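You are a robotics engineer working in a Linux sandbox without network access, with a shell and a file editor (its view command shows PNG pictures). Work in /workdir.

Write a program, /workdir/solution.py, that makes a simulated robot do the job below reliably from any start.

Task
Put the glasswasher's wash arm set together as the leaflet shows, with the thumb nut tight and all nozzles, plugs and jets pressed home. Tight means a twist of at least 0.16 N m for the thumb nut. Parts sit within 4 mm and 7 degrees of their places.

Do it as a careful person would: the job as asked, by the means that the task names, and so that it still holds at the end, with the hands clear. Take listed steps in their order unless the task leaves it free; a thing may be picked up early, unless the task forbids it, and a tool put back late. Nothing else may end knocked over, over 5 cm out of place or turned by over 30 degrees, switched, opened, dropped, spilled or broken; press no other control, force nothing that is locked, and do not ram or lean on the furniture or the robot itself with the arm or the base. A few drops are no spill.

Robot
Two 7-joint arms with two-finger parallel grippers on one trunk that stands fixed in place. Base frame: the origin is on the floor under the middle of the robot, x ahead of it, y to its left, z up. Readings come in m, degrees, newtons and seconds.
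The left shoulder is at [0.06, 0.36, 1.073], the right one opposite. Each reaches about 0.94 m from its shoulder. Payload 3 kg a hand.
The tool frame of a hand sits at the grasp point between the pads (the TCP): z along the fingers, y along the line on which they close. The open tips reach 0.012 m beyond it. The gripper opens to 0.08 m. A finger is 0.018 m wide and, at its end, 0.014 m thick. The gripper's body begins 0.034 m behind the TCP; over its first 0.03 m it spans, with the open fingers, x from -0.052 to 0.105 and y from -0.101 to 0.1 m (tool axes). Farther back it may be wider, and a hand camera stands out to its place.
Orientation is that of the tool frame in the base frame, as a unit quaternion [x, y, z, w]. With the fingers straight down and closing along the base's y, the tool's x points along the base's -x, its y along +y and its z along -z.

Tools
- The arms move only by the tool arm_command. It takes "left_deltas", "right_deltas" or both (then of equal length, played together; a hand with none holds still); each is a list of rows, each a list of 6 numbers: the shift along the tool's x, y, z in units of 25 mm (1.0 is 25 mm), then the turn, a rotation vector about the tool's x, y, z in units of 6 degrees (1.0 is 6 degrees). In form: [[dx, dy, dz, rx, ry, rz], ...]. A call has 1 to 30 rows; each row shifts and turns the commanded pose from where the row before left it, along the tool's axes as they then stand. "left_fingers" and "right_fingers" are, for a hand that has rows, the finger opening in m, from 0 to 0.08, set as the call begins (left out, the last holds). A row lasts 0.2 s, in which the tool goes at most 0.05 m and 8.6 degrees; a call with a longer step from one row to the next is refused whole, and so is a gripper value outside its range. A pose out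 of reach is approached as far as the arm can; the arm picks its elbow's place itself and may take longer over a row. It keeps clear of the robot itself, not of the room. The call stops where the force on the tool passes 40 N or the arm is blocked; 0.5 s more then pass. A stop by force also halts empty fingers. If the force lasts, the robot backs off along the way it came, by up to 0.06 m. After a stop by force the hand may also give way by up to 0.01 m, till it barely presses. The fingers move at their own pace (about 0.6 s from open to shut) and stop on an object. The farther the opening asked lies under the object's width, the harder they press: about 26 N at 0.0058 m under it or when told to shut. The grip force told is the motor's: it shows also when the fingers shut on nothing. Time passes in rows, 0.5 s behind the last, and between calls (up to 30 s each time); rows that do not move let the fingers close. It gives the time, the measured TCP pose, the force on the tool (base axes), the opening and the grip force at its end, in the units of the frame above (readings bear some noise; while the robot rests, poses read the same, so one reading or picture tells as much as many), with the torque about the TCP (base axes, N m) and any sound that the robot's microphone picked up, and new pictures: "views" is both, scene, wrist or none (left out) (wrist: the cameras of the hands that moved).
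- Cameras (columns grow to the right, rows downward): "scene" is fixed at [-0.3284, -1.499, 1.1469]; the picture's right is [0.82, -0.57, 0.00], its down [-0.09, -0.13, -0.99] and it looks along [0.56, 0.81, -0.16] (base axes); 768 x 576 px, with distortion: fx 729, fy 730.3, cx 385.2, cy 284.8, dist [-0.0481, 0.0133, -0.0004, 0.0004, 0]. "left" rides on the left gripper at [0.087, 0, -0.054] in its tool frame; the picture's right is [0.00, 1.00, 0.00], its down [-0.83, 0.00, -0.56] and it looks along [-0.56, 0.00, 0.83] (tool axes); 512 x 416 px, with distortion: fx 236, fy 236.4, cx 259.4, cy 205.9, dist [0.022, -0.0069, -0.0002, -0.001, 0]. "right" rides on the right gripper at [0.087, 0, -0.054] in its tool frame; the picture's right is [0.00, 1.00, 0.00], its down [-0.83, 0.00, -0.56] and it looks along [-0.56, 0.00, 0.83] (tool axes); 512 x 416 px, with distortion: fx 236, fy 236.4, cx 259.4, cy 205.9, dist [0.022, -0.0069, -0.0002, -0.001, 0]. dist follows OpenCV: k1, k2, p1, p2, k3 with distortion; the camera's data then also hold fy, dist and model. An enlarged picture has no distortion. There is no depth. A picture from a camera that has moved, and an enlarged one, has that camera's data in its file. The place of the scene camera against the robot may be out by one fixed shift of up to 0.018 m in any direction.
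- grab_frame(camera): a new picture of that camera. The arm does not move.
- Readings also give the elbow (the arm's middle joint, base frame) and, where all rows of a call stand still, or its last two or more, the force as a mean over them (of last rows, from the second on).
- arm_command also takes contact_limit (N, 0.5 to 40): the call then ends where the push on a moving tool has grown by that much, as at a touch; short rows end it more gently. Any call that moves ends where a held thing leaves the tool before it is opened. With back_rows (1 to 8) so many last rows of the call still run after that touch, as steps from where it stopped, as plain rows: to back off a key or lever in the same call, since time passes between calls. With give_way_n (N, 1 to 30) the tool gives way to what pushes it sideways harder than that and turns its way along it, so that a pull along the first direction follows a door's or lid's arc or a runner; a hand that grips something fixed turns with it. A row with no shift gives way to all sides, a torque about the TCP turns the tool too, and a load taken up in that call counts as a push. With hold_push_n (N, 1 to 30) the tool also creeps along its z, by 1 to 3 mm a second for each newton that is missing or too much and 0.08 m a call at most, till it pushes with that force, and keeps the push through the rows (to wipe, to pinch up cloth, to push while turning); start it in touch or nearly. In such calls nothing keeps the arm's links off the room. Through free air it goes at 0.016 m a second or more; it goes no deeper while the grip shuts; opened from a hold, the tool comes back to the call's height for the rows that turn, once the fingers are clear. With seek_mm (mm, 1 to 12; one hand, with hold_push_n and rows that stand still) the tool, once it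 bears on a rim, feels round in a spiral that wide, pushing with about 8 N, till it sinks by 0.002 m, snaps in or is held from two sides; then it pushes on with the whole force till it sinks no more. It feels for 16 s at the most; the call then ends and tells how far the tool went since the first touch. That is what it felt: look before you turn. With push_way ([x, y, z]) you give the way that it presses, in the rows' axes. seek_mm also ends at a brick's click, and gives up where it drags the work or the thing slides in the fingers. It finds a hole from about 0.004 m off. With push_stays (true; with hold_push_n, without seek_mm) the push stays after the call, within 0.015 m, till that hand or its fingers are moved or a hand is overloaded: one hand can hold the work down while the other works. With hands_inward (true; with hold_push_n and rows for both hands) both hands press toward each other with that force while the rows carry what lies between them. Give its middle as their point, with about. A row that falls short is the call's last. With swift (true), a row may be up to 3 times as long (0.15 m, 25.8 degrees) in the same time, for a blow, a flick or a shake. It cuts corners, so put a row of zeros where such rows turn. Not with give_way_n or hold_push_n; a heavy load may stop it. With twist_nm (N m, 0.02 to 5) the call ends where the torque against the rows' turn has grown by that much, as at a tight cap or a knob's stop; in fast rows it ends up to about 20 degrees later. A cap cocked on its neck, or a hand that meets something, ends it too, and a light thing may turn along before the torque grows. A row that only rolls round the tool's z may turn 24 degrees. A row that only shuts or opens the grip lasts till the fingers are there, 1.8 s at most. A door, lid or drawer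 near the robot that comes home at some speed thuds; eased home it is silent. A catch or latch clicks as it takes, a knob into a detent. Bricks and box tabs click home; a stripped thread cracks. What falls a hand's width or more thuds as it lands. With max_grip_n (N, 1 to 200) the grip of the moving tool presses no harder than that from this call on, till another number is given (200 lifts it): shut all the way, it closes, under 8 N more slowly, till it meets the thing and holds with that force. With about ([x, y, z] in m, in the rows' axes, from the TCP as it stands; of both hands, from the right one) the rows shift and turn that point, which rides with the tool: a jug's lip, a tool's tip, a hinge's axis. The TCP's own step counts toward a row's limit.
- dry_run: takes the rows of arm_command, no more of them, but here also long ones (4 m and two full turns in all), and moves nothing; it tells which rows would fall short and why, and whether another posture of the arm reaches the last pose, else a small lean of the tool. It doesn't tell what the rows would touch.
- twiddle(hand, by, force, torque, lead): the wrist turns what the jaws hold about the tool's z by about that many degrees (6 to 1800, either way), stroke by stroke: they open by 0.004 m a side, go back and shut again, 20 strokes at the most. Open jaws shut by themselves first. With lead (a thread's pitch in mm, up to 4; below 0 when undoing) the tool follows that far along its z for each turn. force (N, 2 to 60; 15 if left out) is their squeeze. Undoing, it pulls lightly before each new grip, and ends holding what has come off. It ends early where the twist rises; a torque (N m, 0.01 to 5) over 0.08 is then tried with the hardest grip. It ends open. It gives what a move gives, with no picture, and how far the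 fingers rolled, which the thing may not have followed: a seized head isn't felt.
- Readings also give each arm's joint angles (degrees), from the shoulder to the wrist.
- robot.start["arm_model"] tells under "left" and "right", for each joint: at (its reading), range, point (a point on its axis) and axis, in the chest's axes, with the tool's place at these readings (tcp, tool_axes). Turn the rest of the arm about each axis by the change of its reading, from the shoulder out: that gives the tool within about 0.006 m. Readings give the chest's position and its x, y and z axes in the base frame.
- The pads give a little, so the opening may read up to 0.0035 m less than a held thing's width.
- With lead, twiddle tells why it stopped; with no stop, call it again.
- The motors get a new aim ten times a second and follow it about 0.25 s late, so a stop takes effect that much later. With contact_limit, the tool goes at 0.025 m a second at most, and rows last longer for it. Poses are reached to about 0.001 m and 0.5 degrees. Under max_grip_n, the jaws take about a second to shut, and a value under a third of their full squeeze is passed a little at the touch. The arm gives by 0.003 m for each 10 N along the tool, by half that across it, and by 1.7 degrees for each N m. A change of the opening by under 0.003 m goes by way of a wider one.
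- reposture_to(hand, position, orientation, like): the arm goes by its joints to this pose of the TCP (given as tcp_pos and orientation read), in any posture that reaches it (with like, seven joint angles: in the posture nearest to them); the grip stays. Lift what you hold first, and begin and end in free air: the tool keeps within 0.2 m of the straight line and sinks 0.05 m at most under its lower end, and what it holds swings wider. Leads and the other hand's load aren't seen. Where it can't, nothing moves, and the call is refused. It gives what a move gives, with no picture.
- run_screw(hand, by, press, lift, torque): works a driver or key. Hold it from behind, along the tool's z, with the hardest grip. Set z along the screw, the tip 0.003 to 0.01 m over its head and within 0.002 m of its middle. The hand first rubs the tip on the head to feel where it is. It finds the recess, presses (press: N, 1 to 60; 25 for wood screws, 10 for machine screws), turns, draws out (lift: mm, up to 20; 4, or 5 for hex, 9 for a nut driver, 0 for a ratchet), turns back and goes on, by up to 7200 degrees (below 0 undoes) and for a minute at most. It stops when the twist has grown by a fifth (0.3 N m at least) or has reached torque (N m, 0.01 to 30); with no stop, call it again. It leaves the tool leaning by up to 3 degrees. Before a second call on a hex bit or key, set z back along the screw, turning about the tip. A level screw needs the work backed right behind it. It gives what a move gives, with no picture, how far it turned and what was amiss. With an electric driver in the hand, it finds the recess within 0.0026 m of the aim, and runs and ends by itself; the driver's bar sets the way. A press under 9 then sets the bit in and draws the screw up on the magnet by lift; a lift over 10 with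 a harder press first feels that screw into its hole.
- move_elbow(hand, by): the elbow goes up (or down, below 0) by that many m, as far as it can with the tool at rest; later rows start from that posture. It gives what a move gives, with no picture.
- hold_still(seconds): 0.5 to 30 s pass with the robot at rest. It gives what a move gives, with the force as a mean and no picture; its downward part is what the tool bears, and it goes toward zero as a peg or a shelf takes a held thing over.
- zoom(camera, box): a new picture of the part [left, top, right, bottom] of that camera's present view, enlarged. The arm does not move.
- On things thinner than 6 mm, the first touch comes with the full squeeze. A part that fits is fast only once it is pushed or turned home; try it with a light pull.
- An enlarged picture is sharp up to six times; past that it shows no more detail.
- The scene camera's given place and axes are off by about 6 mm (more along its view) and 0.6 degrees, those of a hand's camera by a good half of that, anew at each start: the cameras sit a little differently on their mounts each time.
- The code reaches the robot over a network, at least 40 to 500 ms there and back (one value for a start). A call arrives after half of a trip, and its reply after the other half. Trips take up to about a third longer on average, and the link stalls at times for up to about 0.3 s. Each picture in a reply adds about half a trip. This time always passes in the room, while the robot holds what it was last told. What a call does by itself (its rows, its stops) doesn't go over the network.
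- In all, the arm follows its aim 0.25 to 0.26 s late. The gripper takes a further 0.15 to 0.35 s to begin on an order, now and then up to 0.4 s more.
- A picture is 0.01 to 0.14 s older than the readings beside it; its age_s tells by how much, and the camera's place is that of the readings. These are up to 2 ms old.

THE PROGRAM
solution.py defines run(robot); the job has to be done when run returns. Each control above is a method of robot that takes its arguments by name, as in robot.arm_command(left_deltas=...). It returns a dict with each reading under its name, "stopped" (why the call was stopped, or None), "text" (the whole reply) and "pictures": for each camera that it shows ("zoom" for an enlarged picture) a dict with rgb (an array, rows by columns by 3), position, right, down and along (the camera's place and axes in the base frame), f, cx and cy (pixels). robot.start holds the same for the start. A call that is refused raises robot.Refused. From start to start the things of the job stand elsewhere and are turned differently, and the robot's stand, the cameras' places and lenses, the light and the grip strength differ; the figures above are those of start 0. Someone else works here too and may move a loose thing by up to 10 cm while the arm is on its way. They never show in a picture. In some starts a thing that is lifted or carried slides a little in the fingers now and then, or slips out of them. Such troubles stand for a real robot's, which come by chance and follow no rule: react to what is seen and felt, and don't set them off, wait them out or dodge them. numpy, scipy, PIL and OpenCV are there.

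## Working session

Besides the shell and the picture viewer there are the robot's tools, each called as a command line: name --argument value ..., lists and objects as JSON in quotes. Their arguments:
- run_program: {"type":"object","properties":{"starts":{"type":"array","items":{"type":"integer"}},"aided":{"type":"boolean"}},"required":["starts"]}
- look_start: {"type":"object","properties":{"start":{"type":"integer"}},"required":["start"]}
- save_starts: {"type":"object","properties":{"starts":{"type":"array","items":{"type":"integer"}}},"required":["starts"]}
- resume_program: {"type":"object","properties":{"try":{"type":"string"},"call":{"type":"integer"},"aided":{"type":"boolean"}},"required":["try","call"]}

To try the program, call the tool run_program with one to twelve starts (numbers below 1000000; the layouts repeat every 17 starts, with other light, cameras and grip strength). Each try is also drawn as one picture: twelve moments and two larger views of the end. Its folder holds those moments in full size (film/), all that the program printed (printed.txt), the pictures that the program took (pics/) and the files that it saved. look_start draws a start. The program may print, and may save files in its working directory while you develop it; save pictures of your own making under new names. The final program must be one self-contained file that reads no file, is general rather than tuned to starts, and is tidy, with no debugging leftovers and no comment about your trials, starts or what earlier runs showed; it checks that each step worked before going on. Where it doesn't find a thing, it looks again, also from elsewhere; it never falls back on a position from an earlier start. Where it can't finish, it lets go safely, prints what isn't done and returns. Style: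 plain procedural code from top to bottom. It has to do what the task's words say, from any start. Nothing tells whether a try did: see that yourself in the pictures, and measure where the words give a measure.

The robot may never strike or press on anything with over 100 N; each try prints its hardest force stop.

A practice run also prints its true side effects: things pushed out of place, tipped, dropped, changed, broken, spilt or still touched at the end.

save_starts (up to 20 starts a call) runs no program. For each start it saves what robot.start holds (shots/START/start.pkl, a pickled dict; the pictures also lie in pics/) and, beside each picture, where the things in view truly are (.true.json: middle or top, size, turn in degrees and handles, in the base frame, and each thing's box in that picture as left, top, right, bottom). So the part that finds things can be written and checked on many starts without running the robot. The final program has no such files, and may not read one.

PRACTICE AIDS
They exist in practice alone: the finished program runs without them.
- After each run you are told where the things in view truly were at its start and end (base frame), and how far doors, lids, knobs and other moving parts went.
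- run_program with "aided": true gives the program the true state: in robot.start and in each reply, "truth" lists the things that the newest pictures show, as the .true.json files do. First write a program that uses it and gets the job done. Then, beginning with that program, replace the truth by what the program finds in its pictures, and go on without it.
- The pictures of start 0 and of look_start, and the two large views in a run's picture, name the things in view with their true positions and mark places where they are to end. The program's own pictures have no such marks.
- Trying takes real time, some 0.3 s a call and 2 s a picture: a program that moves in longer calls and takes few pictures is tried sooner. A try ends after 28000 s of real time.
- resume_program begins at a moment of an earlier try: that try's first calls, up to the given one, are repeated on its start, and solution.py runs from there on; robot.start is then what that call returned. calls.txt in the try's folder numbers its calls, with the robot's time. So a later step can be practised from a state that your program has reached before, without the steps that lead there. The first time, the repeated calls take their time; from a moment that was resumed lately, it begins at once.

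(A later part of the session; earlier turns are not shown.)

```bash
cd /workdir; cat src/85_mount.py
```

```text
# ---------------------------------------------------------------- putting parts on the spindle

def tool_for(thing, place, lift=0.0):
    """The tool pose that holds the load this far above a place."""
    return shifted(place, lift * UP) @ inverse(thing["in hand"])


def sees_hub(hand):
    """Whether the hand's camera plainly shows the hub where it should be."""
    hub = things_of("hub")[0]
    view = look(hand, apply(hub["place"], circle(0.075, 0.012)), 6 * MM)
    return fit(SHAPES["hub"], hub["place"], [view], (3, 3, 0), 0, blockers=others_near(hub))[1] > 0.47


def sight_spindle(hand, base, seat):
    """Looks at the hand's load and the spindle together. Returns the load's seat as that picture has it."""
    hub = things_of("hub")[0]
    in_saddle = base["kind"] == "wash arm"
    spindle = apply(hub["place"], [0.06 * UP, SPINDLE_TOP * UP])
    view = look_with_load(hand, spindle, 0.03 if in_saddle else 8 * MM)
    start = pose([*seat[:2, 3], hub["place"][2, 3]])
    place, support = fit(SHAPES["spindle"], start, [view], (5, 5, 0), 0, blockers=others_near(hub))
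    if support < 0.4 or distance(place, hub["place"]) > 5 * MM:
        raise Trouble("the hub is not where it was")
    yaw = bearing(base["place"][:3, 0])
    spun = bearing(follow_arm(base, view)[:3, 0]) - yaw if in_saddle else 0
    return pose([*place[:2, 3], seat[2, 3]], turn(UP, spun) @ seat[:3, :3])


def over_spindle(hand, base, seat):
    """Brings the hand's load just above the spindle's tip. Returns its seat as the camera has it."""
    thing = load_of(hand)
    clear = bench["table"] + SPINDLE_TOP - seat[2, 3]
    hover = tool_for(thing, seat, clear + 0.022)
    hides_spindle = thing["kind"] in ARMS or (thing["kind"] == "strainer" and angle_between(hover[:3, 2], -UP) < 20)
    aside = 0.045 * hides_spindle * hover[:3, 1] * np.sign((shoulder(hand) - hover[:3, 3]) @ hover[:3, 1])
    travel(hand, shifted(hover, aside))
    if not sees_hub(hand):
        measure_hub()
        travel(hand, shifted(hover, aside))
    seat = sight_spindle(hand, base, seat)
    ease_down(hand, tool_for(thing, seat, clear), (18, 13, 8))
    if hides_spindle:
        look_with_load(hand, [seat[:3, 3] + clear * UP])
    else:
        seat = sight_spindle(hand, base, seat)
    ease_down(hand, tool_for(thing, seat, clear), (3,))
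    return seat


def work_past(hand, seat, shoulder_height):
    """Eases the load down past a shoulder of the spindle, feeling round for the place where it sinks deepest.

    Returns its seat as that was felt.
    """
    thing = load_of(hand)
    lowest, middle = np.inf, seat
    for offset in (0 * UP, *(1.5 * MM * level(yaw) for yaw in (0, 120, 240, 180, 300, 60))):
        felt, height = shifted(middle, offset), shoulder_height + 6 * MM
        for twist_by in (0, 0, 7):
            heights = np.arange(height, shoulder_height - 4 * MM, -0.6 * MM) - seat[2, 3]
            twists = twist_by * np.sin(np.linspace(0, np.pi * (len(heights) // 4), len(heights)))
            tools = [tool_for(thing, felt @ pose(rotation=turn(UP, a)), z) for z, a in zip(heights, twists)]
            if move(hand, *tools, pace=4 * MM, contact_limit=4):
                felt = pose([*(held_place(hand)[:2, 3] + force(hand)[:2] * 0.12 * MM), seat[2, 3]], seat[:3, :3])
            check_hold(hand)
            height = held_place(hand)[2, 3]
            if height < shoulder_height - 0.8 * MM:
                return felt
        lowest, middle = min((lowest, middle), (height, felt), key=first)
    raise Trouble(f"the {thing['kind']} caught on the spindle")


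def slide_down(hand, seat):
    """Lowers the load along the spindle, as far as the hand can go with it."""
    thing = load_of(hand)
    lift = release_lift(thing, seat)
    shoulder_height = bench["table"] + (BOSS_SHOULDER if thing["kind"] == "strainer" else SPINDLE_SHOULDER)
    if seat[2, 3] + lift < shoulder_height - 4 * MM:
        seat = work_past(hand, seat, shoulder_height)
    for _ in range(4):
        goal = tool_for(thing, seat, lift or -0.5 * MM)
        move(hand, goal, pace=3 * MM, rest=1, contact_limit=9)
        check_hold(hand)
        if tcp(hand)[2, 3] < goal[2, 3] + 3 * MM:
            return
        seat = pose([*held_place(hand)[:2, 3], seat[2, 3]], seat[:3, :3])


def height_over_seat(hand, kind, seat):
    """How far above its seat a part sits on the spindle, or None if it is not to be seen there."""
    rises = np.arange(0, bench["table"] + SPINDLE_TOP - seat[2, 3], 6 * MM)
    view = look(hand, [outline_points(kind, shifted(seat, rise * UP)) for rise in rises], 0.012)
    blockers, tilt = others_near({"place": seat}), (2, 2, 8 * (kind in ARMS))
    fits = []
    for rise in rises:
        fits.append(fit(SHAPES[kind], shifted(seat, rise * UP), [view], (1.5, 1.5, 3), tilt, seat[:3, :3], blockers))
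        if fits[0][1] > 0.7:
            break
    place, support = max(fits, key=second)
    return (place - seat)[2, 3] if support > 0.5 else None


def slide_on(hand, base, seat):
    """Puts the strainer, a ring or an arm on the spindle. One that slips on the way may have landed there, too."""
    thing = load_of(hand)
    kind = thing["kind"]
    try:
        aim = over_spindle(hand, base, seat)
        seat = pose(seat[:3, 3], aim[:3, :3])
        slide_down(hand, aim)
    except Trouble:
        if load_of(hand):
            raise
    let_go(hand, 0.07)
    forget(thing)
    rise = height_over_seat(hand, kind, seat)
    if rise is None or rise > 3.5 * MM:
        yaw = bearing(seat[:3, 3] - shoulder(hand)) - 45 * SIDE[hand]
        travel(hand, pose(things_of("hub")[0]["place"][:3, 3] + 0.15 * UP, hand_rotation(yaw)), 0.08)
        rise = height_over_seat(hand, kind, seat)
    if rise is None:
        raise Trouble(f"the {kind} is not on the spindle")
    if rise < 3.5 * MM:
        bench["things"].append({"kind": kind, "place": seat, "on": base, "home": True})
    else:
        bench["things"].append({"kind": kind, "place": shifted(seat, rise * UP), "askew": True})


def start_nut(hand, base, seat):
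    """Sets the thumb nut on the spindle and turns it until its thread has caught."""
    nut = load_of(hand)
    aim = over_spindle(hand, base, seat)
    if not fit_to_mount(nut):
        raise Trouble("the thumb nut has turned in the fingers")
    axis = [float(v) for v in nut["in hand"][:3, 3]]
    move(hand, tool_for(nut, aim, 4 * MM), pace=1.5 * MM, rest=1, contact_limit=3)
    call("arm_command", **{hand + "_deltas": [[0, 0, 0, 0, 0, NUT_START_TURN / 90]] * 15}, hold_push_n=4, about=axis)
    rig["aim"][hand] = tcp(hand)
    height = held_place(hand)[2, 3]
    if height > bench["table"] + SPINDLE_TOP - 3 * MM:
        raise Trouble("the thumb nut did not find the spindle")
    nut.update(on=base, place=pose([*seat[:2, 3], max(height, seat[2, 3])]))
    let_go(hand, 0.03)


def tighten_nut():
    """Runs the thumb nut down until it is tight, and feels whether its top is then as low as it should be."""
    nut, hub = mounted("nut")[0], things_of("hub")[0]
    axis = hub["place"][:3, 3]
    hand, rotation = hand_for_spindle()
    tool = pinch(axis, rotation, nut["place"][2, 3] + 7 * MM)
    travel(hand, shifted(tool, 0.04 * UP), 0.048)
    ease_down(hand, tool, (24, 12, 0))
    if set_fingers(hand, width_of("nut") - 6 * MM) < width_of("nut") - 4 * MM:
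        let_go(hand)
        lose(nut, hand)
    for _ in range(6):
        stopped = call("twiddle", hand=hand, by=1500, force=20, torque=0.25, lead=1.25)["stopped"]
        if stopped:
            break
    rig["aim"][hand] = tcp(hand)
    hub["measured"] = False
    lift_hand(hand, 0.04)
    seat = shifted(hub["place"], STACK[-1][1] * MM * UP)
    top = pinch(axis, rotation, seat[2, 3] + bounds("nut")[1, 2])
    move(hand, shifted(top, 0.016 * UP), rest=3, fingers=0)
    rise = feel_height(hand, top, 6 * MM)
    nut["place"] = shifted(seat, rise * UP)
    if "twist" not in str(stopped) or rise > 2.5 * MM:
        raise Trouble("the thumb nut is not tight")
    nut["home"] = True


# ---------------------------------------------------------------- putting pegs into their holes

def peg_over_hole(hand, arm, expected, hole):
    """Looks at the held peg and the hole. Returns the arm's pose, and where the peg's foot is from the hole."""
    view = look_with_load(hand, [apply(expected, hole)], 0.025)
    place, support = fit(SHAPES[arm["kind"]], expected, [view], (1.5, 1, 0.7), (1, 1.5, 4), expected[:3, :3],
                         others_near(arm))
    if support > 0.42:
        note_spin(arm, place)
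    foot = (view["tool"] @ load_of(hand)["in hand"])[:3, 3]
    return place, apply(inverse(place), foot) - hole


def press_in(hand):
    """Pushes down, harder if need be, until a peg snaps in, and then eases off. Returns how far the hand sank."""
    snaps, start = rig["snaps"], tcp(hand)
    for newtons in (12, 17):
        if rig["snaps"] == snaps:
            push_down(hand, newtons)
    sank = (start - tcp(hand))[2, 3]
    push_down(hand, 2)
    return sank


def askew_poses(kind, seat):
    """The poses in which a peg may be left at a hole: on its rim, cocked in it, or lying with one end over it."""
    (stem_radius, stem), (head_radius, _) = SHAPES[kind]["profile"][2:4]
    cocked = np.degrees(np.arctan2(stem, stem_radius + head_radius))
    poses = [shifted(seat, stem * UP)]
    for yaw in range(0, 360, 30):
        heel = -stem_radius * level(yaw)
        poses.append(seat @ pose(stem * UP + heel, turn(level(yaw + 90), cocked)) @ pose(-heel))
        for lean, over in ((82, stem + 6 * MM), (90, -stem_radius)):
            poses.append(seat @ pose((stem + head_radius) * UP, turn(level(yaw + 90), lean)) @ pose(-over * UP))
    return poses


def examine_peg(hand, peg):
    """Takes a close look at a peg that was left at its hole. Returns its pose, and whether it stands in the hole."""
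    kind, arm, blockers = peg["kind"], peg["on"], others_near(peg)
    view = look(hand, outline_points(kind, peg["place"]), 0.035)
    seat = follow_arm(arm, view) @ inverse(arm["place"]) @ peg["place"]
    place, support = fit(SHAPES[kind], shifted(seat, 2 * MM * UP), [view], (1, 1, 4), 2, blockers=blockers)
    fits = [(support + 0.08, place, True)]
    for start in askew_poses(kind, seat) if support < 0.75 else ():
        place, support = fit(SHAPES[kind], start, [view], (4, 4, 2), (10, 10, 12), blockers=blockers)
        fits.append((support, place, False))
    fits = [entry for entry in fits if entry[0] > 0.55 and colour_match(kind, entry[1], view) == 1]
    if not fits:
        lose(peg, hand)
    return max(fits, key=first)[1:]


def dip_in(hand, seat, outward, side):
    """Lowers a peg leaning, so that the edge of its foot finds the hole, and rights it on the way down.

    The arm sags a little under it. The peg leans to the given side, outward or inward, if the hand has room for that.
    """
    peg, points = load_of(hand), obstacles()
    stem, sag = stem_of(peg["kind"]), np.radians(ARM_PLAY) * np.linalg.norm(outward) / MM

    def tool_at(depth, aside, lean):
        rotation = turn(np.cross(UP, outward), lean) @ seat[:3, :3]
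        return tool_for(peg, pose(seat[:3, 3] + aside * MM * unit(outward), rotation), stem - depth * MM)

    for side in (side, -side, 0):
        lowest = tool_at(4, 0, 9 * side)
        if clearances(lowest, peg["grip"], points)[0] > 3 * MM and spare_reach(hand, lowest) > 0:
            break
    move(hand, tool_at(-3, 0.4 - 2 * side, 9 * side), swing=3, rest=1)
    steps = (tool_at(min(0.5 * sag, 3), 0.4 - 2 * side, 9 * side),
             tool_at(min(0.8 * sag, 4), 0.4 + 0.5 * side, 9 * side), tool_at(min(sag + 2, 6), 0.6, 2))
    stopped = move(hand, *steps, pace=0.6 * MM, swing=1.5, contact_limit=3)
    stopped = stopped or move(hand, tool_at(stem / MM + 8, 0.6, 3), pace=1.5 * MM, contact_limit=3)
    if "passed its limit" in str(stopped):
        raise Trouble(f"the {peg['kind']} met something hard")
    push_down(hand, 4)


def went_in(hand, arm, sunk, hole):
    """Presses on a peg that stands in or squarely on its hole. Tells whether it is then deep enough to be let go."""
    peg, snaps = load_of(hand), rig["snaps"]
    deepest = -stem_of(peg["kind"]) - 4 * MM
    sunk, foot = peg_over_hole(hand, arm, sunk, hole)
    if foot[2] < deepest or np.linalg.norm(foot[:2]) > (3 if foot[2] < -1.5 * MM else 2) * MM:
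        return False
    sank = press_in(hand)
    if rig["snaps"] > snaps:
        return True
    foot = peg_over_hole(hand, arm, sunk, hole)[1]
    aside = (sunk[:3, :2] @ foot[:2]) @ tcp(hand)[:3, 1]
    return (deepest < foot[2] < -4.5 * MM and np.linalg.norm(foot[:2]) < 3 * MM and abs(aside) < 1.3 * MM
            and sank > 3.3 * MM and peg["last support"] > 0.62)


def insert(hand, arm, seat):
    """Sets a peg into its hole and presses it home. After a miss it leans the other way and aims a little aside."""
    peg = load_of(hand)
    kind, stem, snaps = peg["kind"], stem_of(peg["kind"]), rig["snaps"]
    on_arm = inverse(arm["place"]) @ seat
    hole = on_arm[:3, 3] + stem * UP
    travel(hand, tool_for(peg, seat, stem + 0.035))
    for side, depth in ((1, 0), (-1, 0), (1, 1.3), (-1, -1.3), (-1, 2.4), (1, -2.4)):
        place = track_arm(hand, arm, apply(arm["place"], hole))
        if peg["support"] < 0.45 and peg.get("moves", 0) < 3:
            raise Trouble(f"the {kind} is not in the fingers as expected")
        offset = depth * MM * level(bearing(tcp(hand)[:3, 1]) - 90)
        ease_down(hand, shifted(tool_for(peg, place @ on_arm, stem), offset), (16, 8, 4))
        place = peg_over_hole(hand, arm, place, hole)[0]
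        aim = pose(apply(place, hole) - stem * UP + offset, (arm["place"] @ on_arm)[:3, :3])
        outward = (aim - place)[:3, 3] * [1, 1, 0]
        dip_in(hand, aim, outward, side)
        sunk = pose(place[:3, 3], turn(np.cross(UP, outward), ARM_PLAY) @ arm["place"][:3, :3])
        if rig["snaps"] > snaps or went_in(hand, arm, sunk, hole):
            break
        if lift_hand(hand, 0.012, contact_limit=8) and force(hand)[2] < -4:
            break
        move(hand, tool_for(peg, aim, stem + 0.02), pace=5 * MM, rest=1)
    else:
        fail_at(hand, tool_for(peg, seat), f"the {kind} did not go into its hole")
    peg.update(on=arm, place=arm["place"] @ on_arm, home=rig["snaps"] > snaps)
    let_go(hand, 0.05, 6 * MM)


def stand_on_nut(hand, perch):
    """Stands a peg that is held sideways on the thumb nut, where there is room to take it anew from above."""
    peg = load_of(hand)
    travel(hand, tool_for(peg, perch, 0.035))
    look_with_load(hand, [perch[:3, 3]])
    set_down(hand, tool_for(peg, perch), perch)


def take_back(peg, place):
    """Takes up again a peg that was left askew at its hole."""
    kind, points = peg["kind"], obstacles(but=peg)
    head, tips = apply(place, (stem_of(kind) + 6 * MM) * UP), peg["place"][2, 3] + stem_of(kind) + 2 * MM
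    yaws = [yaw for yaw in YAWS if abs(place[:3, 2] @ level(yaw + 90)) < 0.2]
    tools = [pinch(head, hand_rotation(yaw, pitch), tips) for yaw in yaws for pitch in (0, -15, 15)]
    width = width_of(kind) + SPARE_OPENING
    cost, tool, hand = min(((*easiest(hand, tools, width, points), hand) for hand in HANDS), key=first)
    if not np.isfinite(cost):
        return spin_aside()
    travel(hand, shifted(tool, HOVER * UP), width)
    descend(hand, tool)
    forget(peg)
    peg = {"kind": kind, "place": place, "askew": True}
    close_on(hand, peg, tool)
    bench["things"].append(peg)
    lift_hand(hand, 0.05)


def press_home(peg):
    """Presses a peg that stands in its hole with the shut fingertips, until it snaps in or is felt to be home."""
    def planner():
        crown, points = apply(peg["place"], bounds(peg["kind"])[1, 2] * UP), obstacles(but=peg)
        tools = [pinch(crown, hand_rotation(yaw), crown[2] + 3.5 * MM) for yaw in YAWS]
        return min(((*easiest(hand, tools, 0.0, points), hand) for hand in HANDS), key=first)

    (cost, tool, hand), spin = best_spin(planner)
    if spin:
        spin_arms(spin)
        cost, tool, hand = planner()
    if not np.isfinite(cost):
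        raise Trouble(f"a {peg['kind']} is out of reach")
    travel(hand, shifted(tool, 0.045 * UP), 0.0)
    was, snaps = peg["place"], rig["snaps"]
    place, in_hole = examine_peg(hand, peg)
    if not in_hole:
        return take_back(peg, place)
    tool = peg["place"] @ inverse(was) @ tool
    ease_down(hand, tool, (14, 8))
    move(hand, shifted(tool, -0.014 * UP), pace=2 * MM, contact_limit=3)
    press_in(hand)
    sag = np.radians(ARM_PLAY) * distance(peg["place"], peg["on"]["place"])
    proud = (tcp(hand) - tool)[2, 3] + 3.5 * MM + sag
    peg["home"] = rig["snaps"] > snaps or -1.5 * MM < proud < 2 * MM
    move(hand, shifted(tool, 0.04 * UP), pace=0.012, rest=1)
    if not peg["home"]:
        fail_at(hand, tool, f"a {peg['kind']} is not pressed home")


# ---------------------------------------------------------------- the job

def next_part(kind):
    """The loose part to take next: those that stand upright and near the hub come first.

    Of the last two, one that lies comes first, so that it still has a choice of seats.
    """
    parts = loose(kind)
    if not parts:
        spin_aside()
        raise Trouble(f"no loose {kind} is to be seen")
    wanted = [part for part in parts if perched(part) or (attitude(part["place"]) == "upright") == (len(parts) > 2)]
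    return min(wanted or parts, key=lambda part: distance(part["place"], things_of("hub")[0]["place"]))


def fetch(thing):
    """One move toward having a thing in hand: a closer look, turning the arms away, taking it up or drawing it out."""
    if thing["kind"] in ARMS and not thing.get("inspected") and (on_its_side(thing) or thing.get("doubtful")):
        return inspect_side(thing)
    for direct in (True, False):
        (cost, hand, tool), spin = best_spin(lambda: best_grasp(thing, direct))
        if cost < (12 + 6 * thing.get("moves", 0) if direct else np.inf):
            return spin_arms(spin) if spin else take(hand, thing, tool)
    (cost, hand, tool, way), spin = best_spin(lambda: best_drag(thing))
    if not np.isfinite(cost):
        return make_room(thing)
    return spin_arms(spin) if spin else drag(hand, thing, tool, way)


def bring(hand):
    """One move toward fitting the hand's load. A part that cannot be fitted as it is held is laid down afresh."""
    thing = load_of(hand)
    (cost, base, seat), spin = best_spin(lambda: best_seat(hand, thing, obstacles()))
    if not np.isfinite(cost):
        put_down(hand)
    elif spin:
        spin_arms(spin)
    elif base["kind"] == "nut":
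        stand_on_nut(hand, seat)
    elif thing["kind"] in PEGS:
        insert(hand, base, seat)
    elif thing["kind"] == "nut":
        start_nut(hand, base, seat)
    else:
        slide_on(hand, base, seat)


def finished(kind):
    return [thing for thing in mounted(kind) if thing.get("home")]


def add_part(kind, count):
    """Works on until this many parts of a kind are fitted."""
    for _ in range(16):
        holding = [hand for hand in HANDS if load_of(hand)]
        unfinished = [thing for thing in mounted(kind) if not thing.get("home")]
        if len(finished(kind)) >= count:
            return
        if not any(hub.get("measured") for hub in things_of("hub")):
            measure_hub()
        elif holding:
            bring(holding[0])
        elif not unfinished:
            fetch(next_part(kind))
        elif kind == "nut":
            tighten_nut()
        else:
            press_home(unfinished[0])
    raise Trouble(f"the {kind} could not be brought to its place")


def check_set():
    """Looks the set over from two sides. A peg or the upper ring that is not seen in its place is not done."""
    if not things_of("hub")[0].get("measured"):
        measure_hub()
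    hand, outlooks = outlooks_on_hub()
    ring, pegs = mounted("ring")[-1], [peg for kind in PEGS for peg in mounted(kind)]
    supports, matches = [], []
    for outlook in outlooks:
        travel(hand, outlook)
        view = look(hand, outline_points("ring", ring["place"]), 0.04)
        supports.append(fit(SHAPES["ring"], ring["place"], [view], 2, 2, blockers=others_near(ring))[1])
        view = look_wide(hand)
        arms = {kind: follow_arm(mounted(kind)[0], view) for kind in ARMS}
        places = [arms[peg["on"]["kind"]] @ inverse(peg["on"]["place"]) @ peg["place"] for peg in pegs]
        matches.append([colour_match(peg["kind"], place, view) for peg, place in zip(pegs, places)])
    ring["home"] = np.mean(supports) > 0.6
    for peg, match in zip(pegs, np.max(matches, axis=0)):
        peg["home"] = match > 0.8


def persist(step, *arguments):
    """Does a step. After a trouble it empties the hands, looks the bench over and has another go."""
    for attempt in range(12):
        try:
            if attempt:
                withdraw()
                survey()
            return step(*arguments)
        except (Trouble, rig["robot"].Refused) as trouble:
            print(f"Trouble: {trouble}.")
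    raise Trouble("too many attempts have failed")


def assemble():
    """Follows the leaflet: the stack on the spindle from the bottom up, then nozzles, plugs and jets."""
    get_ready()
    persist(survey)
    persist(feel_table)
    order = [kind for kind, _ in STACK] + [kind for kind in PEGS for _ in range(COUNTS[kind])]
    for index, kind in enumerate(order):
        persist(add_part, kind, order[:index + 1].count(kind))
    persist(check_set)
    for kind in PEGS:
        persist(add_part, kind, COUNTS[kind])


def stand_clear():
    """Leaves both hands empty and away from the work. Where no free spot is found, a load is set straight down."""
    try:
        withdraw()
    except (Trouble, rig["robot"].Refused):
        for hand in filter(load_of, HANDS):
            move(hand, shifted(tcp(hand), (bench["table"] - tcp(hand)[2, 3]) * UP), pace=5 * MM, contact_limit=3)
            let_go(hand)
    for hand in HANDS:
        try:
            park(hand)
        except (Trouble, rig["robot"].Refused) as trouble:
            print(f"Trouble: {trouble}.")


def run(robot):
    rig.update(robot=robot, reading=robot.start, correction={}, lens={}, mount={}, white={}, snaps=0,
               failed={hand: [] for hand in HANDS})
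    bench.update(things=[], surveys=0)
    call("hold_still", seconds=0.5)
    rig["aim"] = {hand: tcp(hand) for hand in HANDS}
    try:
        assemble()
    except (Trouble, robot.Refused) as trouble:
        print(f"Stopped: {trouble}.")
    left = [f"{count - len(finished(kind))} x {kind}" for kind, count in COUNTS.items()
            if kind != "hub" and len(finished(kind)) < count]
    print(f"Not fitted: {', '.join(left)}." if left else "The wash arm set is together.")
    if "table" in bench:
        stand_clear()
```

```bash
cd /workdir; cat src/80_handle.py; cat src/20_motion.py
```

```text
# ---------------------------------------------------------------- taking parts up and putting them down

def outline_points(kind, place):
    """The points of a part that a picture of it should take in. Of an arm, that is its middle."""
    return apply(place, corners_of(np.clip(bounds(kind), -0.065, 0.065)[None]))


def held_place(hand):
    return tcp(hand) @ load_of(hand)["in hand"]


def hole_support(kind, place, views):
    return edge_support(dict(SHAPES[kind], lines=[]), place, views)


def examine_turned(thing, view):
    """The pose of a loose part other than an arm, and the support for it."""
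    kind, expected, middle = thing["kind"], thing["place"], middle_of(thing)
    starts, patch, blockers = [expected], None, others_near(thing)
    if (kind in PEGS or attitude(expected) != "upright") and not perched(thing):
        seen = patches(view, kind, [other for other in standing() if other.get("on")])
        patch = min(seen, key=lambda patch: np.linalg.norm(patch["point"] - middle), default=None)
        if patch is None or np.linalg.norm(patch["point"] - middle) > 0.03:
            lose(thing, view["hand"])
        poses = [place for _, place in resting_poses(kind, [patch])]
        starts += [place for place in poses if attitude(place) != "lying"]
        starts += [place for place in poses if attitude(place) == "lying"][:3]
    fits = []
    for start in starts:
        spread, swivel = (6 if start is expected else 3), 8 * (attitude(start) == "lying")
        place, support = fit(SHAPES[kind], start, [view], (spread, spread, 0), (0, 0, swivel), blockers=blockers)
        likely = 0.08 * (start[:3, 2] @ expected[:3, 2]) + (agreement(patch, kind, place) if patch else 0)
        fits.append((support + likely, place, support))
    _, place, support = max(fits, key=first)
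    leaning, better = fit(SHAPES[kind], place, [view], (2, 2, 3), (11, 11, 0), blockers=blockers)
    return (leaning, better) if better > support + 0.12 else (place, support)


def examine_arm(arm, views):
    """The pose of a loose arm and the support for it, which is nil if its holes are not where they then should be."""
    kind, expected, blockers = arm["kind"], arm["place"], others_near(arm)
    spreads = ((2, 1.5, 1), 1.5) if arm.get("inspected") else (6, (8, 2.5, 2.5))
    axes = turn(UP, bearing(expected[:3, 0]))
    place, support = fit(SHAPES[kind], expected, views, *spreads, axes, blockers)
    for roll in (-28, 28) if support < 0.85 and len(views) == 1 and not arm.get("inspected") else ():
        start = rested(kind, middle_of(arm), rolled(kind, expected, roll)[:3, :3])
        leaning, better = fit(SHAPES[kind], start, views, 6, (12, 2.5, 2.5), axes, blockers)
        if better > support + 0.08:
            place, support = leaning, better
    return place, support * (abs(roll_of(place)) > 55 or hole_support(kind, place, views) > 0.3)


def examine(thing, views):
    """Finds how a loose thing really rests, from close views. Tells whether that is much as expected."""
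    kind, expected = thing["kind"], thing["place"]
    place, support = examine_arm(thing, views) if kind in ARMS else examine_turned(thing, views[0])
    if support < (0.55 if kind in ARMS else 0.4) or (support < 0.7 and colour_match(kind, place, views[0]) < 0.8):
        if kind not in ARMS or thing.get("inspected"):
            lose(thing, views[0]["hand"])
        thing["doubtful"] = True
        return False
    was, thing["place"] = middle_of(thing), place
    if np.linalg.norm(middle_of(thing) - was) > 0.02:
        lose(thing, views[0]["hand"])
    return distance(place, expected) < 8 * MM and angle_between(place[:3, 2], expected[:3, 2]) < 15


def fit_side(arm, views):
    """How sure it is that views from the side show a rolled arm, and its pose.

    Only its upper face has blind holes, and a seam runs along its flanks near the lower face.
    """
    kind, middle = arm["kind"], middle_of(arm)
    shape, (low, high) = SHAPES[kind], SHAPES[kind]["boxes"][0]
    seams = [[(low[0], y, ARM_SEAM), (high[0], y, ARM_SEAM)] for y in (low[1], high[1])]
    bar = dict(shape, rims=[], lines=np.vstack([shape["lines"], seams]))
    holes = dict(shape, rims=shape["rims"][1:], lines=[])
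    flat = rolled(kind, arm["place"], -roll_of(arm["place"]))
    fits = []
    for roll, aside in itertools.product((90, -90, 35, 0, -35), (0, -0.013, 0.013)):
        start = rested(kind, middle + aside * flat[:3, 1], rolled(kind, flat, roll)[:3, :3])
        place, support = fit(bar, start, views, (7, 7, 1.5), (8 if abs(roll) == 35 else 3, 2, 2), flat[:3, :3])
        place, seen = fit(holes, place, views, (16, 0.7, 0.7), 0, flat[:3, :3])
        fits.append((support + (seen - 0.45) * (seen > 0) / 4 - 30 * abs(floor_gap(place, bounds(kind)[None])), place))
    return max(fits, key=first)


def inspect_side(arm):
    """Looks across an arm that may lie on its side, to see which way its holes face."""
    kind, middle, points = arm["kind"], middle_of(arm), obstacles()
    views = []
    for side in (-90, 90):
        tools = [pose(middle + 0.09 * UP, hand_rotation(bearing(arm["place"][:3, 0]) + side + skew, pitch))
                 for pitch in (0, 15, -15) for skew in (0, -20, 20)]
        cost, tool, hand = min(((*easiest(hand, tools, 0.08, points), hand) for hand in HANDS), key=first)
        if np.isfinite(cost):
            travel(hand, tool, 0.08)
            views.append(look(hand, apply(arm["place"], [[-0.11, 0, 0], [0.11, 0, 0]])))
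    if not views:
        raise Trouble(f"the {kind} is out of reach")
    sure, arm["place"] = fit_side(arm, views)
    arm["inspected"] = True
    if sure < 0.7:
        lose(arm, views[0]["hand"])


def descend(hand, tool):
    """Lowers the open fingers round a thing."""
    ease_down(hand, tool, (30, 24))
    for pace, limit in ((6, 5), (2, 4)):
        move(hand, tool, pace=pace * MM, rest=1, contact_limit=limit)
        if tcp(hand)[2, 3] < tool[2, 3] + 3.5 * MM:
            return
    fail_at(hand, tool, "the fingers met something on their way down")


def clamped(thing, tool):
    """Where the flat pads bring a thing as they shut: midway between them, with its axis along them."""
    across, middle = tool[:3, 1], middle_of(thing)
    axis = thing["place"][:3, 0 if thing["kind"] in ARMS else 2]
    squared = turn_between(axis, axis - across * (axis @ across) * (abs(axis @ across) < 0.6))
    return pose(middle + across * ((tool[:3, 3] - middle) @ across), squared) @ shifted(thing["place"], -middle)


def close_on(hand, thing, tool):
    """Shuts the fingers on a thing and notes how it then sits between them."""
    kind = thing["kind"]
    grip = set_fingers(hand, 0)
    view = look(hand, outline_points(kind, thing["place"]), 6 * MM)
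    spreads = ((0.7, 1, 0.7), (10, 0.7, 1.5)) if kind in ARMS else ((1.5, 0.8, 0.4), 2)
    axes = turn(UP, bearing(view["tool"][:3, 1]) - 90)
    place, support = fit(SHAPES[kind], clamped(thing, view["tool"]), [view], *spreads, axes, others_near(thing))
    widest = span(thing, tool) + (5 if kind in ARMS else 1.5) * MM
    if not 0.7 * min(span(thing, tool), width_of(kind)) < grip < widest:
        let_go(hand)
        thing.update(doubtful=True, inspected=False)
        fail_at(hand, tool, f"the fingers did not get hold of the {kind}")
    thing.update({"held": hand, "grip": grip, "in hand": inverse(view["tool"]) @ place, "support": support})
    thing["askew"] = thing.get("askew") or (kind in ARMS and abs(grip - width_of(kind)) > 1.8 * MM)


def take(hand, thing, tool):
    """Looks at a thing from above the planned grip, and takes it up if it rests as expected."""
    kind, was = thing["kind"], thing["place"]
    travel(hand, shifted(tool, HOVER * UP), span(thing, tool) + SPARE_OPENING)
    views = [look(hand, outline_points(kind, was), 0.018)]
    if not examine(thing, views):
        return
    planned = shifted(tool, (thing["place"] - was)[:3, 3])
    options = [option for _, tools in grasps(thing, False) for option in tools]
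    tool = min(options, key=lambda option: np.linalg.norm((option - planned)[:3] * [1, 1, 1, 20]))
    if np.isinf(grip_effort(hand, tool, thing, obstacles(but=thing))) and thing.get("looks", 0) < 3:
        thing["looks"] = thing.get("looks", 0) + 1
        return
    descend(hand, tool)
    if kind in ARMS:
        examine(thing, views + [look(hand, outline_points(kind, thing["place"]))])
    close_on(hand, thing, tool)
    lift_hand(hand, 0.035 if thing["place"][2, 3] < bench["table"] + 0.03 else 0.07)
    check_hold(hand)


def drag(hand, thing, tool, way):
    """Draws a part out of a spot that is too tight for a grip, with the shut fingertips resting on it."""
    top = top_of(thing)
    travel(hand, shifted(tool, HOVER * UP), 0.0)
    if examine(thing, [look(hand, outline_points(thing["kind"], thing["place"]), 0.018)]):
        tool = shifted(tool, top_of(thing) - top)
        ease_down(hand, tool, (14, 6))
        move(hand, shifted(tool, -4 * MM * UP), pace=1 * MM, contact_limit=2.5)
        pressed = shifted(rig["aim"][hand], -0.8 * MM * UP)
        move(hand, pressed, shifted(pressed, way), pace=2.5 * MM, rest=1)
        lift_hand(hand, HOVER)
        rig["failed"][hand].append(tool)
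        thing["place"] = shifted(thing["place"], 0.6 * way)


def hand_for_spindle():
    """The hand that is nearer to the hub, and an easy rotation for it over the spindle."""
    axis = things_of("hub")[0]["place"][:3, 3]
    hand = min(HANDS, key=lambda hand: np.linalg.norm(shoulder(hand) - axis))
    return hand, hand_rotation(bearing(axis - shoulder(hand)) - 45 * SIDE[hand])


def make_room(thing):
    """Takes the hub by its top and eases it away from a part that stands too far under the arms."""
    hub, place = things_of("hub")[0], best_hub_place(thing)
    if place is None:
        raise Trouble(f"the {thing['kind']} cannot be gripped where it is")
    hand, rotation = hand_for_spindle()
    tips = bench["table"] + (SPINDLE_TOP if mounted("nut") else SPINDLE_SHOULDER) + 3 * MM
    start, end = (pinch(spot[:3, 3], rotation, tips) for spot in (hub["place"], place))
    travel(hand, shifted(start, 0.04 * UP), 0.048)
    descend(hand, start)
    set_fingers(hand, 0)
    move(hand, shifted(start, 4 * MM * UP), shifted(end, 4 * MM * UP), end, pace=2 * MM, rest=2)
    put_at(hub, pose([*tcp(hand)[:2, 3], place[2, 3]], place[:3, :3]))
    hub["measured"] = False
    let_go(hand)


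def look_with_load(hand, points, margin=8 * MM):
    """A view of the hand's load and these points. Notes it if the load has slid in the fingers.

    A peg's distance from the camera is hard to judge, so a longer slide of one must show more plainly.
    """
    check_hold(hand)
    thing = load_of(hand)
    view = look(hand, np.vstack([outline_points(thing["kind"], held_place(hand)), points]), margin)
    shape, start = view["in front"].pop()
    axes, blockers = view["tool"][:3, :3], others_near({"place": start})
    place, support = fit(shape, start, [view], 0.4, (0.3, 0.7, 0.3), axes, blockers)
    if support < max(thing["support"] - 0.1, 0.6):
        slid, better = fit(shape, start, [view], (6, 0.5, 8), (3, 20, 1), axes, blockers)
        gain = np.clip(80 * distance(slid, place), 0.1, 0.3) if thing["kind"] in PEGS else 0.1
        if better > max(support + gain, 0.45) and colour_match(thing["kind"], slid, view) > 0.8:
            place, support, thing["support"] = slid, better, better
    thing.update({"in hand": inverse(view["tool"]) @ place, "support": max(support, thing["support"]),
                  "last support": support})
    view["in front"].append((shape, place))
    return view


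def let_go(hand, lift=0.06, wider=SPARE_OPENING):
    """Opens the fingers a little and lifts the hand. Fingers that still pinch or catch something open further."""
    if load_of(hand):
        load_of(hand)["held"] = None
    clear = shifted(rig["aim"][hand], lift * UP)
    for _ in range(3):
        move(hand, rig["aim"][hand], rest=1, fingers=opening(hand) + wider)
        if squeeze(hand) < 3 and not move(hand, clear, pace=5 * MM, rest=1, contact_limit=6):
            return
    raise Trouble(f"the {hand} hand does not come free")


def ease_over(hand, tool):
    """Stands an arm tilted on its edge, and tips it onto its back by drawing it along as the fingers loosen.

    The hand then rises slowly, so that an arm that still leans on the upper finger rolls over, too.
    """
    away = -unit(held_place(hand)[:3, 2] * [1, 1, 0])
    move(hand, shifted(tool, -4 * MM * UP), pace=1 * MM, rest=1, contact_limit=4.5)
    start = rig["aim"][hand]
    move(hand, shifted(start, 0.018 * away), shifted(start, TIPPING_WAY * away + 5.5 * MM * UP), pace=0.01,
         fingers=opening(hand) + 5 * MM)


def set_down(hand, tool, place):
    """Lowers the hand to this pose, or until its load rests, and leaves the load there."""
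    thing = load_of(hand)
    move(hand, shifted(tool, 8 * MM * UP), pace=8 * MM, contact_limit=6)
    if laying_lean(thing)[1]:
        ease_over(hand, tool)
    else:
        move(hand, shifted(tool, -2 * MM * UP), pace=1 * MM, rest=1, contact_limit=2.5)
    thing.update(place=place, moves=thing.get("moves", 0) + 1, looks=0, askew=False, doubtful=False, inspected=False)
    let_go(hand)


def put_down(hand):
    """Puts the hand's load on a free spot, turned as near as may be to the way it is wanted."""
    check_hold(hand)
    tool, place = best_resting_place(hand, load_of(hand))
    travel(hand, shifted(tool, 0.04 * UP))
    set_down(hand, tool, place)


def withdraw():
    """Lifts the hands clear and puts down what they hold. A load that is held fast is left where it is."""
    for hand in HANDS:
        thing = load_of(hand)
        low = tcp(hand)[2, 3] < bench["table"] + 0.15
        if low and "force" in str(lift_hand(hand, 0.05, contact_limit=12)) and thing:
            let_go(hand)
            forget(thing)
    for hand in filter(load_of, HANDS):
        put_down(hand)


def track_arm(hand, arm, point):
    """Looks at a mounted arm round this point, notes how far it has turned and returns its pose."""
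    view = look_with_load(hand, [point], 0.04) if load_of(hand) else look(hand, [point], 0.045)
    return follow_arm(arm, view)


def spin_arms(degrees):
    """Turns the mounted arms on the spindle, with one of them loose between the open fingers."""
    wash, points = mounted("wash arm")[0], obstacles()
    home = wash["place"]
    shares = np.linspace(0, 1, int(abs(degrees) / 5) + 2)
    spins = [home @ pose(rotation=turn(UP, share * degrees)) @ inverse(home) for share in shares]
    best = (np.inf, None, None, None)
    free_hands = [hand for hand in HANDS if not load_of(hand)]
    for arm, hand in itertools.product([wash, *mounted("rinse arm")], free_hands):
        radius, tips = (0.113, 0.005) if arm is wash else (0.083, 0.004)
        for end, facing, pitch in itertools.product((0, 180), (0, 180), (0, 15, -15)):
            astride = arm["place"] @ pinch(radius * level(end), hand_rotation(facing, pitch), tips)
            tools = [spin @ astride for spin in spins]
            cost = abs(pitch) / 15 + max(strain(hand, tool) for tool in tools)
            cost += effort(hand, tools[0], width_of(arm["kind"]) + SPARE_OPENING, points, best[0] - cost)
            best = min(best, (cost, hand, arm, tools), key=first)
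    cost, hand, arm, tools = best
    if not np.isfinite(cost):
        raise Trouble("the arms cannot be turned")
    travel(hand, shifted(tools[0], 0.05 * UP), width_of(arm["kind"]) + SPARE_OPENING)
    track_arm(hand, arm, tools[0][:3, 3])
    tools = [wash["place"] @ inverse(home) @ tool for tool in tools]
    descend(hand, tools[0])
    set_fingers(hand, width_of(arm["kind"]) + 3 * MM)
    stopped = move(hand, *tools[1:], rest=3)
    let_go(hand)
    if stopped:
        fail_at(hand, tools[0], "the hand was stopped while turning the arms")
    put_at(wash, wash["place"] @ pose(rotation=turn(UP, degrees)))
    track_arm(hand, arm, tools[-1][:3, 3])


def spin_aside():
    """Turns the mounted arms some way, to get at what they cover or carry."""
    for wash in mounted("wash arm"):
        spin_arms(35 if passes_leaflet(wash, 35) else -35)


# ---------------------------------------------------------------- moving the arms

def call(control, **arguments):
    reply = getattr(rig["robot"], control)(**arguments)
    if "left_tcp_pos" in reply:
        rig["reading"] = reply
    rig["snaps"] += "snap" in str(reply.get("heard"))
    return reply


def tcp(hand):
    reading = rig["reading"]
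    return pose(reading[hand + "_tcp_pos"], Rotation.from_quat(reading[hand + "_orientation"]).as_matrix())


def opening(hand):
    return rig["reading"][hand + "_grip_width"]


def squeeze(hand):
    return rig["reading"][hand + "_finger_force"]


def force(hand):
    return np.array(rig["reading"][hand + "_ft_force"])


def shoulder(hand):
    return np.array(rig["reading"]["chest position"]) + [0.06, 0.36 * SIDE[hand], 0]


def stretch(hand, goal):
    """How far the wrist is from the shoulder at this pose. The arm is straight at 0.72 m."""
    wrist = goal[:3, 3] - 0.207 * goal[:3, 2] - shoulder(hand)
    along = wrist @ goal[:3, 2]
    return np.hypot(along, np.linalg.norm(wrist - along * goal[:3, 2]) - 0.088)


def wrist_bend(hand, goal):
    """How far the hand is bent down from the line of the forearm, with the elbow up. The joint ends at -33 degrees."""
    along, length = goal[:3, 2], stretch(hand, goal)
    wrist = goal[:3, 3] - 0.207 * along - shoulder(hand)
    outward = unit(wrist * [1, 1, 0])
    wrist -= 0.088 * unit(wrist - (wrist @ along) * along)
    hand_slope, arm_slope = (np.arctan2(-v[2], v @ outward) for v in (along, wrist))
    return np.degrees(hand_slope - arm_slope - np.arccos(min((length ** 2 + 0.0476) / (0.7856 * length), 1))) - 12


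def heading(hand, goal):
    """The hand's yaw, counted through the range of its last joint."""
    quaternion = Rotation.from_matrix(goal[:3, :3] @ FINGERS_DOWN).as_quat()
    middle = bearing(goal[:3, 3] - shoulder(hand)) - 45 * SIDE[hand]
    return middle + wrap(np.degrees(2 * np.arctan2(quaternion[2], quaternion[3])) - middle)


def line(hand, start, goal, pace=0.04, swing=8.0):
    """Poses along the straight way from start to goal, turning the way the wrist can."""
    yaws = [heading(hand, p) for p in (start, goal)]
    leans = [rotation_vector(turn(UP, -yaw) @ p[:3, :3] @ FINGERS_DOWN) for yaw, p in zip(yaws, (start, goal))]
    angle = np.hypot(yaws[1] - yaws[0], np.linalg.norm(leans[1] - leans[0]))
    count = int(np.ceil(max(distance(start, goal) / pace, angle / swing, 1)))
    poses = []
    for share in np.arange(1, count + 1) / count:
        lean = Rotation.from_rotvec(leans[0] + share * (leans[1] - leans[0]), degrees=True).as_matrix()
        rotation = turn(UP, yaws[0] + share * (yaws[1] - yaws[0])) @ lean @ FINGERS_DOWN
        poses.append(pose(start[:3, 3] + share * (goal[:3, 3] - start[:3, 3]), rotation))
    return poses


def path(hand, start, goals, pace=0.04, swing=8.0):
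    poses = [start]
    for goal in goals:
        poses += line(hand, poses[-1], goal, pace, swing)
    return poses


def rows_of(poses):
    """The rows through these poses, and where they end. The robot rounds each row, so the next makes up for that."""
    rows, here = [], poses[0]
    for goal in poses[1:]:
        step = inverse(here) @ goal
        shift, rotation = step[:3, 3].round(4), rotation_vector(step[:3, :3]).round(2)
        rows.append([*map(float, shift / 0.025), *map(float, rotation / 6)])
        here = here @ pose(shift, Rotation.from_rotvec(rotation, degrees=True).as_matrix())
    return rows, here


def move(hand, *goals, pace=0.04, swing=8.0, rest=0, fingers=None, **options):
    """Moves the hand in straight lines through the goals. Returns why it stopped early, or None."""
    rows, end = rows_of(path(hand, rig["aim"][hand], goals, pace, swing))
    rows += [[0.0] * 6] * rest
    if fingers is not None:
        options[hand + "_fingers"] = float(np.clip(fingers, 0, 0.08))
    stopped = None
    while rows and not stopped:
        reply = call("arm_command", **{hand + "_deltas": rows[:30]}, **options)
        stopped = reply["stopped"] or ("out of reach" if "out of reach" in reply["text"] else None)
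        rows = rows[30:]
    strayed = distance(tcp(hand), end) > 6 * MM
    rig["aim"][hand] = tcp(hand) if stopped or strayed or "hold_push_n" in options else end
    return stopped


def fail_at(hand, tool, reason):
    """Notes a pose as one to be shunned in later plans, and reports the trouble."""
    rig["failed"][hand].append(tool)
    raise Trouble(reason)


def ease_down(hand, goal, lifts):
    """Comes down on the goal in steps (mm above it). Each makes up for part of the error that the last one left."""
    for lift in lifts:
        stopped = move(hand, shifted(goal, lift * MM * UP), rest=1)
        if stopped:
            fail_at(hand, goal, f"the {hand} hand was stopped on its way down ({stopped})")
        aim, here = rig["aim"][hand], tcp(hand)
        error = np.concatenate([(here - aim)[:3, 3], rotation_vector(here[:3, :3] @ aim[:3, :3].T)])
        rig["aim"][hand] = nudged(aim, error * (0.5 if lift > 10 else 0.25), np.eye(3))


def push_down(hand, newtons):
    """Presses straight down for a moment."""
    move(hand, rig["aim"][hand], rest=8, hold_push_n=newtons, push_way=[float(v) for v in -tcp(hand)[2, :3]])


def lift_hand(hand, height, **options):
    return move(hand, shifted(rig["aim"][hand], height * UP), pace=0.012, rest=1, **options)


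def set_fingers(hand, width, **options):
    move(hand, rig["aim"][hand], fingers=width, **options)
    return opening(hand)
```

```bash
cd /workdir; ls; ls -d */ | head -30; d=$(ls -d */*027*148* 2>/dev/null | head -1); echo $d; find . -maxdepth 3 -name "*148*" | head
```

```text
__pycache__
dev
log.txt
mosaic.py
pics
rec.pkl
runs
shots
solution.py
src
start0
__pycache__/
dev/
pics/
runs/
shots/
src/
start0/
runs/027_start148
./pics/hub148.png
./pics/mid148.png
./runs/027_start148
```

```bash
cd /workdir; ls runs/027_start148; ls runs/027_start148/pics | grep png | sed -n 1,70p | tr '\n' ' '; sed -n 100,128p runs/027_start148/calls.txt | cut -c1-420; cat runs/027_start148/printed.txt
```

```text
calls.txt
film
film.png
pics
printed.txt
solution.py
000_left.png 000_right.png 000_scene.png 003_left.png 004_zoom.png 005_zoom.png 006_left.png 009_right.png 010_zoom.png 011_zoom.png 012_right.png 015_zoom.png 016_zoom.png 017_zoom.png 018_zoom.png 021_zoom.png 022_zoom.png 023_zoom.png 024_zoom.png 026_zoom.png 027_zoom.png 028_zoom.png 029_zoom.png 032_zoom.png 033_zoom.png 034_zoom.png 035_zoom.png 047_zoom.png 050_zoom.png 054_zoom.png 060_zoom.png 063_zoom.png 064_zoom.png 069_zoom.png 078_zoom.png 080_zoom.png 086_zoom.png 090_zoom.png 091_zoom.png 095_zoom.png 105_zoom.png 108_zoom.png 112_zoom.png 114_zoom.png 118_zoom.png 119_zoom.png 123_zoom.png 132_zoom.png 139_zoom.png 143_zoom.png 145_zoom.png 149_zoom.png 152_zoom.png 155_zoom.png 165_zoom.png 166_zoom.png 167_zoom.png 168_zoom.png 171_zoom.png 172_zoom.png 173_zoom.png 174_zoom.png 176_zoom.png 177_zoom.png 178_zoom.png 179_zoom.png 181_zoom.png 182_zoom.png 183_zoom.png 184_zoom.png 100 138.1 s zoom
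101 138.3 s zoom
102 139.8 s arm_command
103 140.7 s arm_command
104 141.7 s arm_command
105 141.7 s zoom
106 142.8 s arm_command
107 146.8 s arm_command
108 149.0 s arm_command
109 152.2 s arm_command
110 153.5 s arm_command
111 157.3 s arm_command
112 157.3 s zoom
113 161.7 s arm_command
114 162.7 s arm_command
115 169.0 s reposture_to
116 173.6 s arm_command
117 173.7 s zoom
118 174.8 s arm_command
119 175.7 s arm_command
120 177.5 s arm_command
121 177.6 s zoom
122 178.9 s arm_command
123 178.9 s zoom
124 180.4 s arm_command
125 183.7 s arm_command
126 183.7 s zoom
127 187.1 s arm_command
128 191.7 s arm_command
Trouble: the hub is not where it was.
Trouble: the jet cannot be gripped where it is.
Trouble: the jet is not where it was.
Trouble: the jet is not where it was.
Trouble: the jet did not go into its hole.
The wash arm set is together.
```

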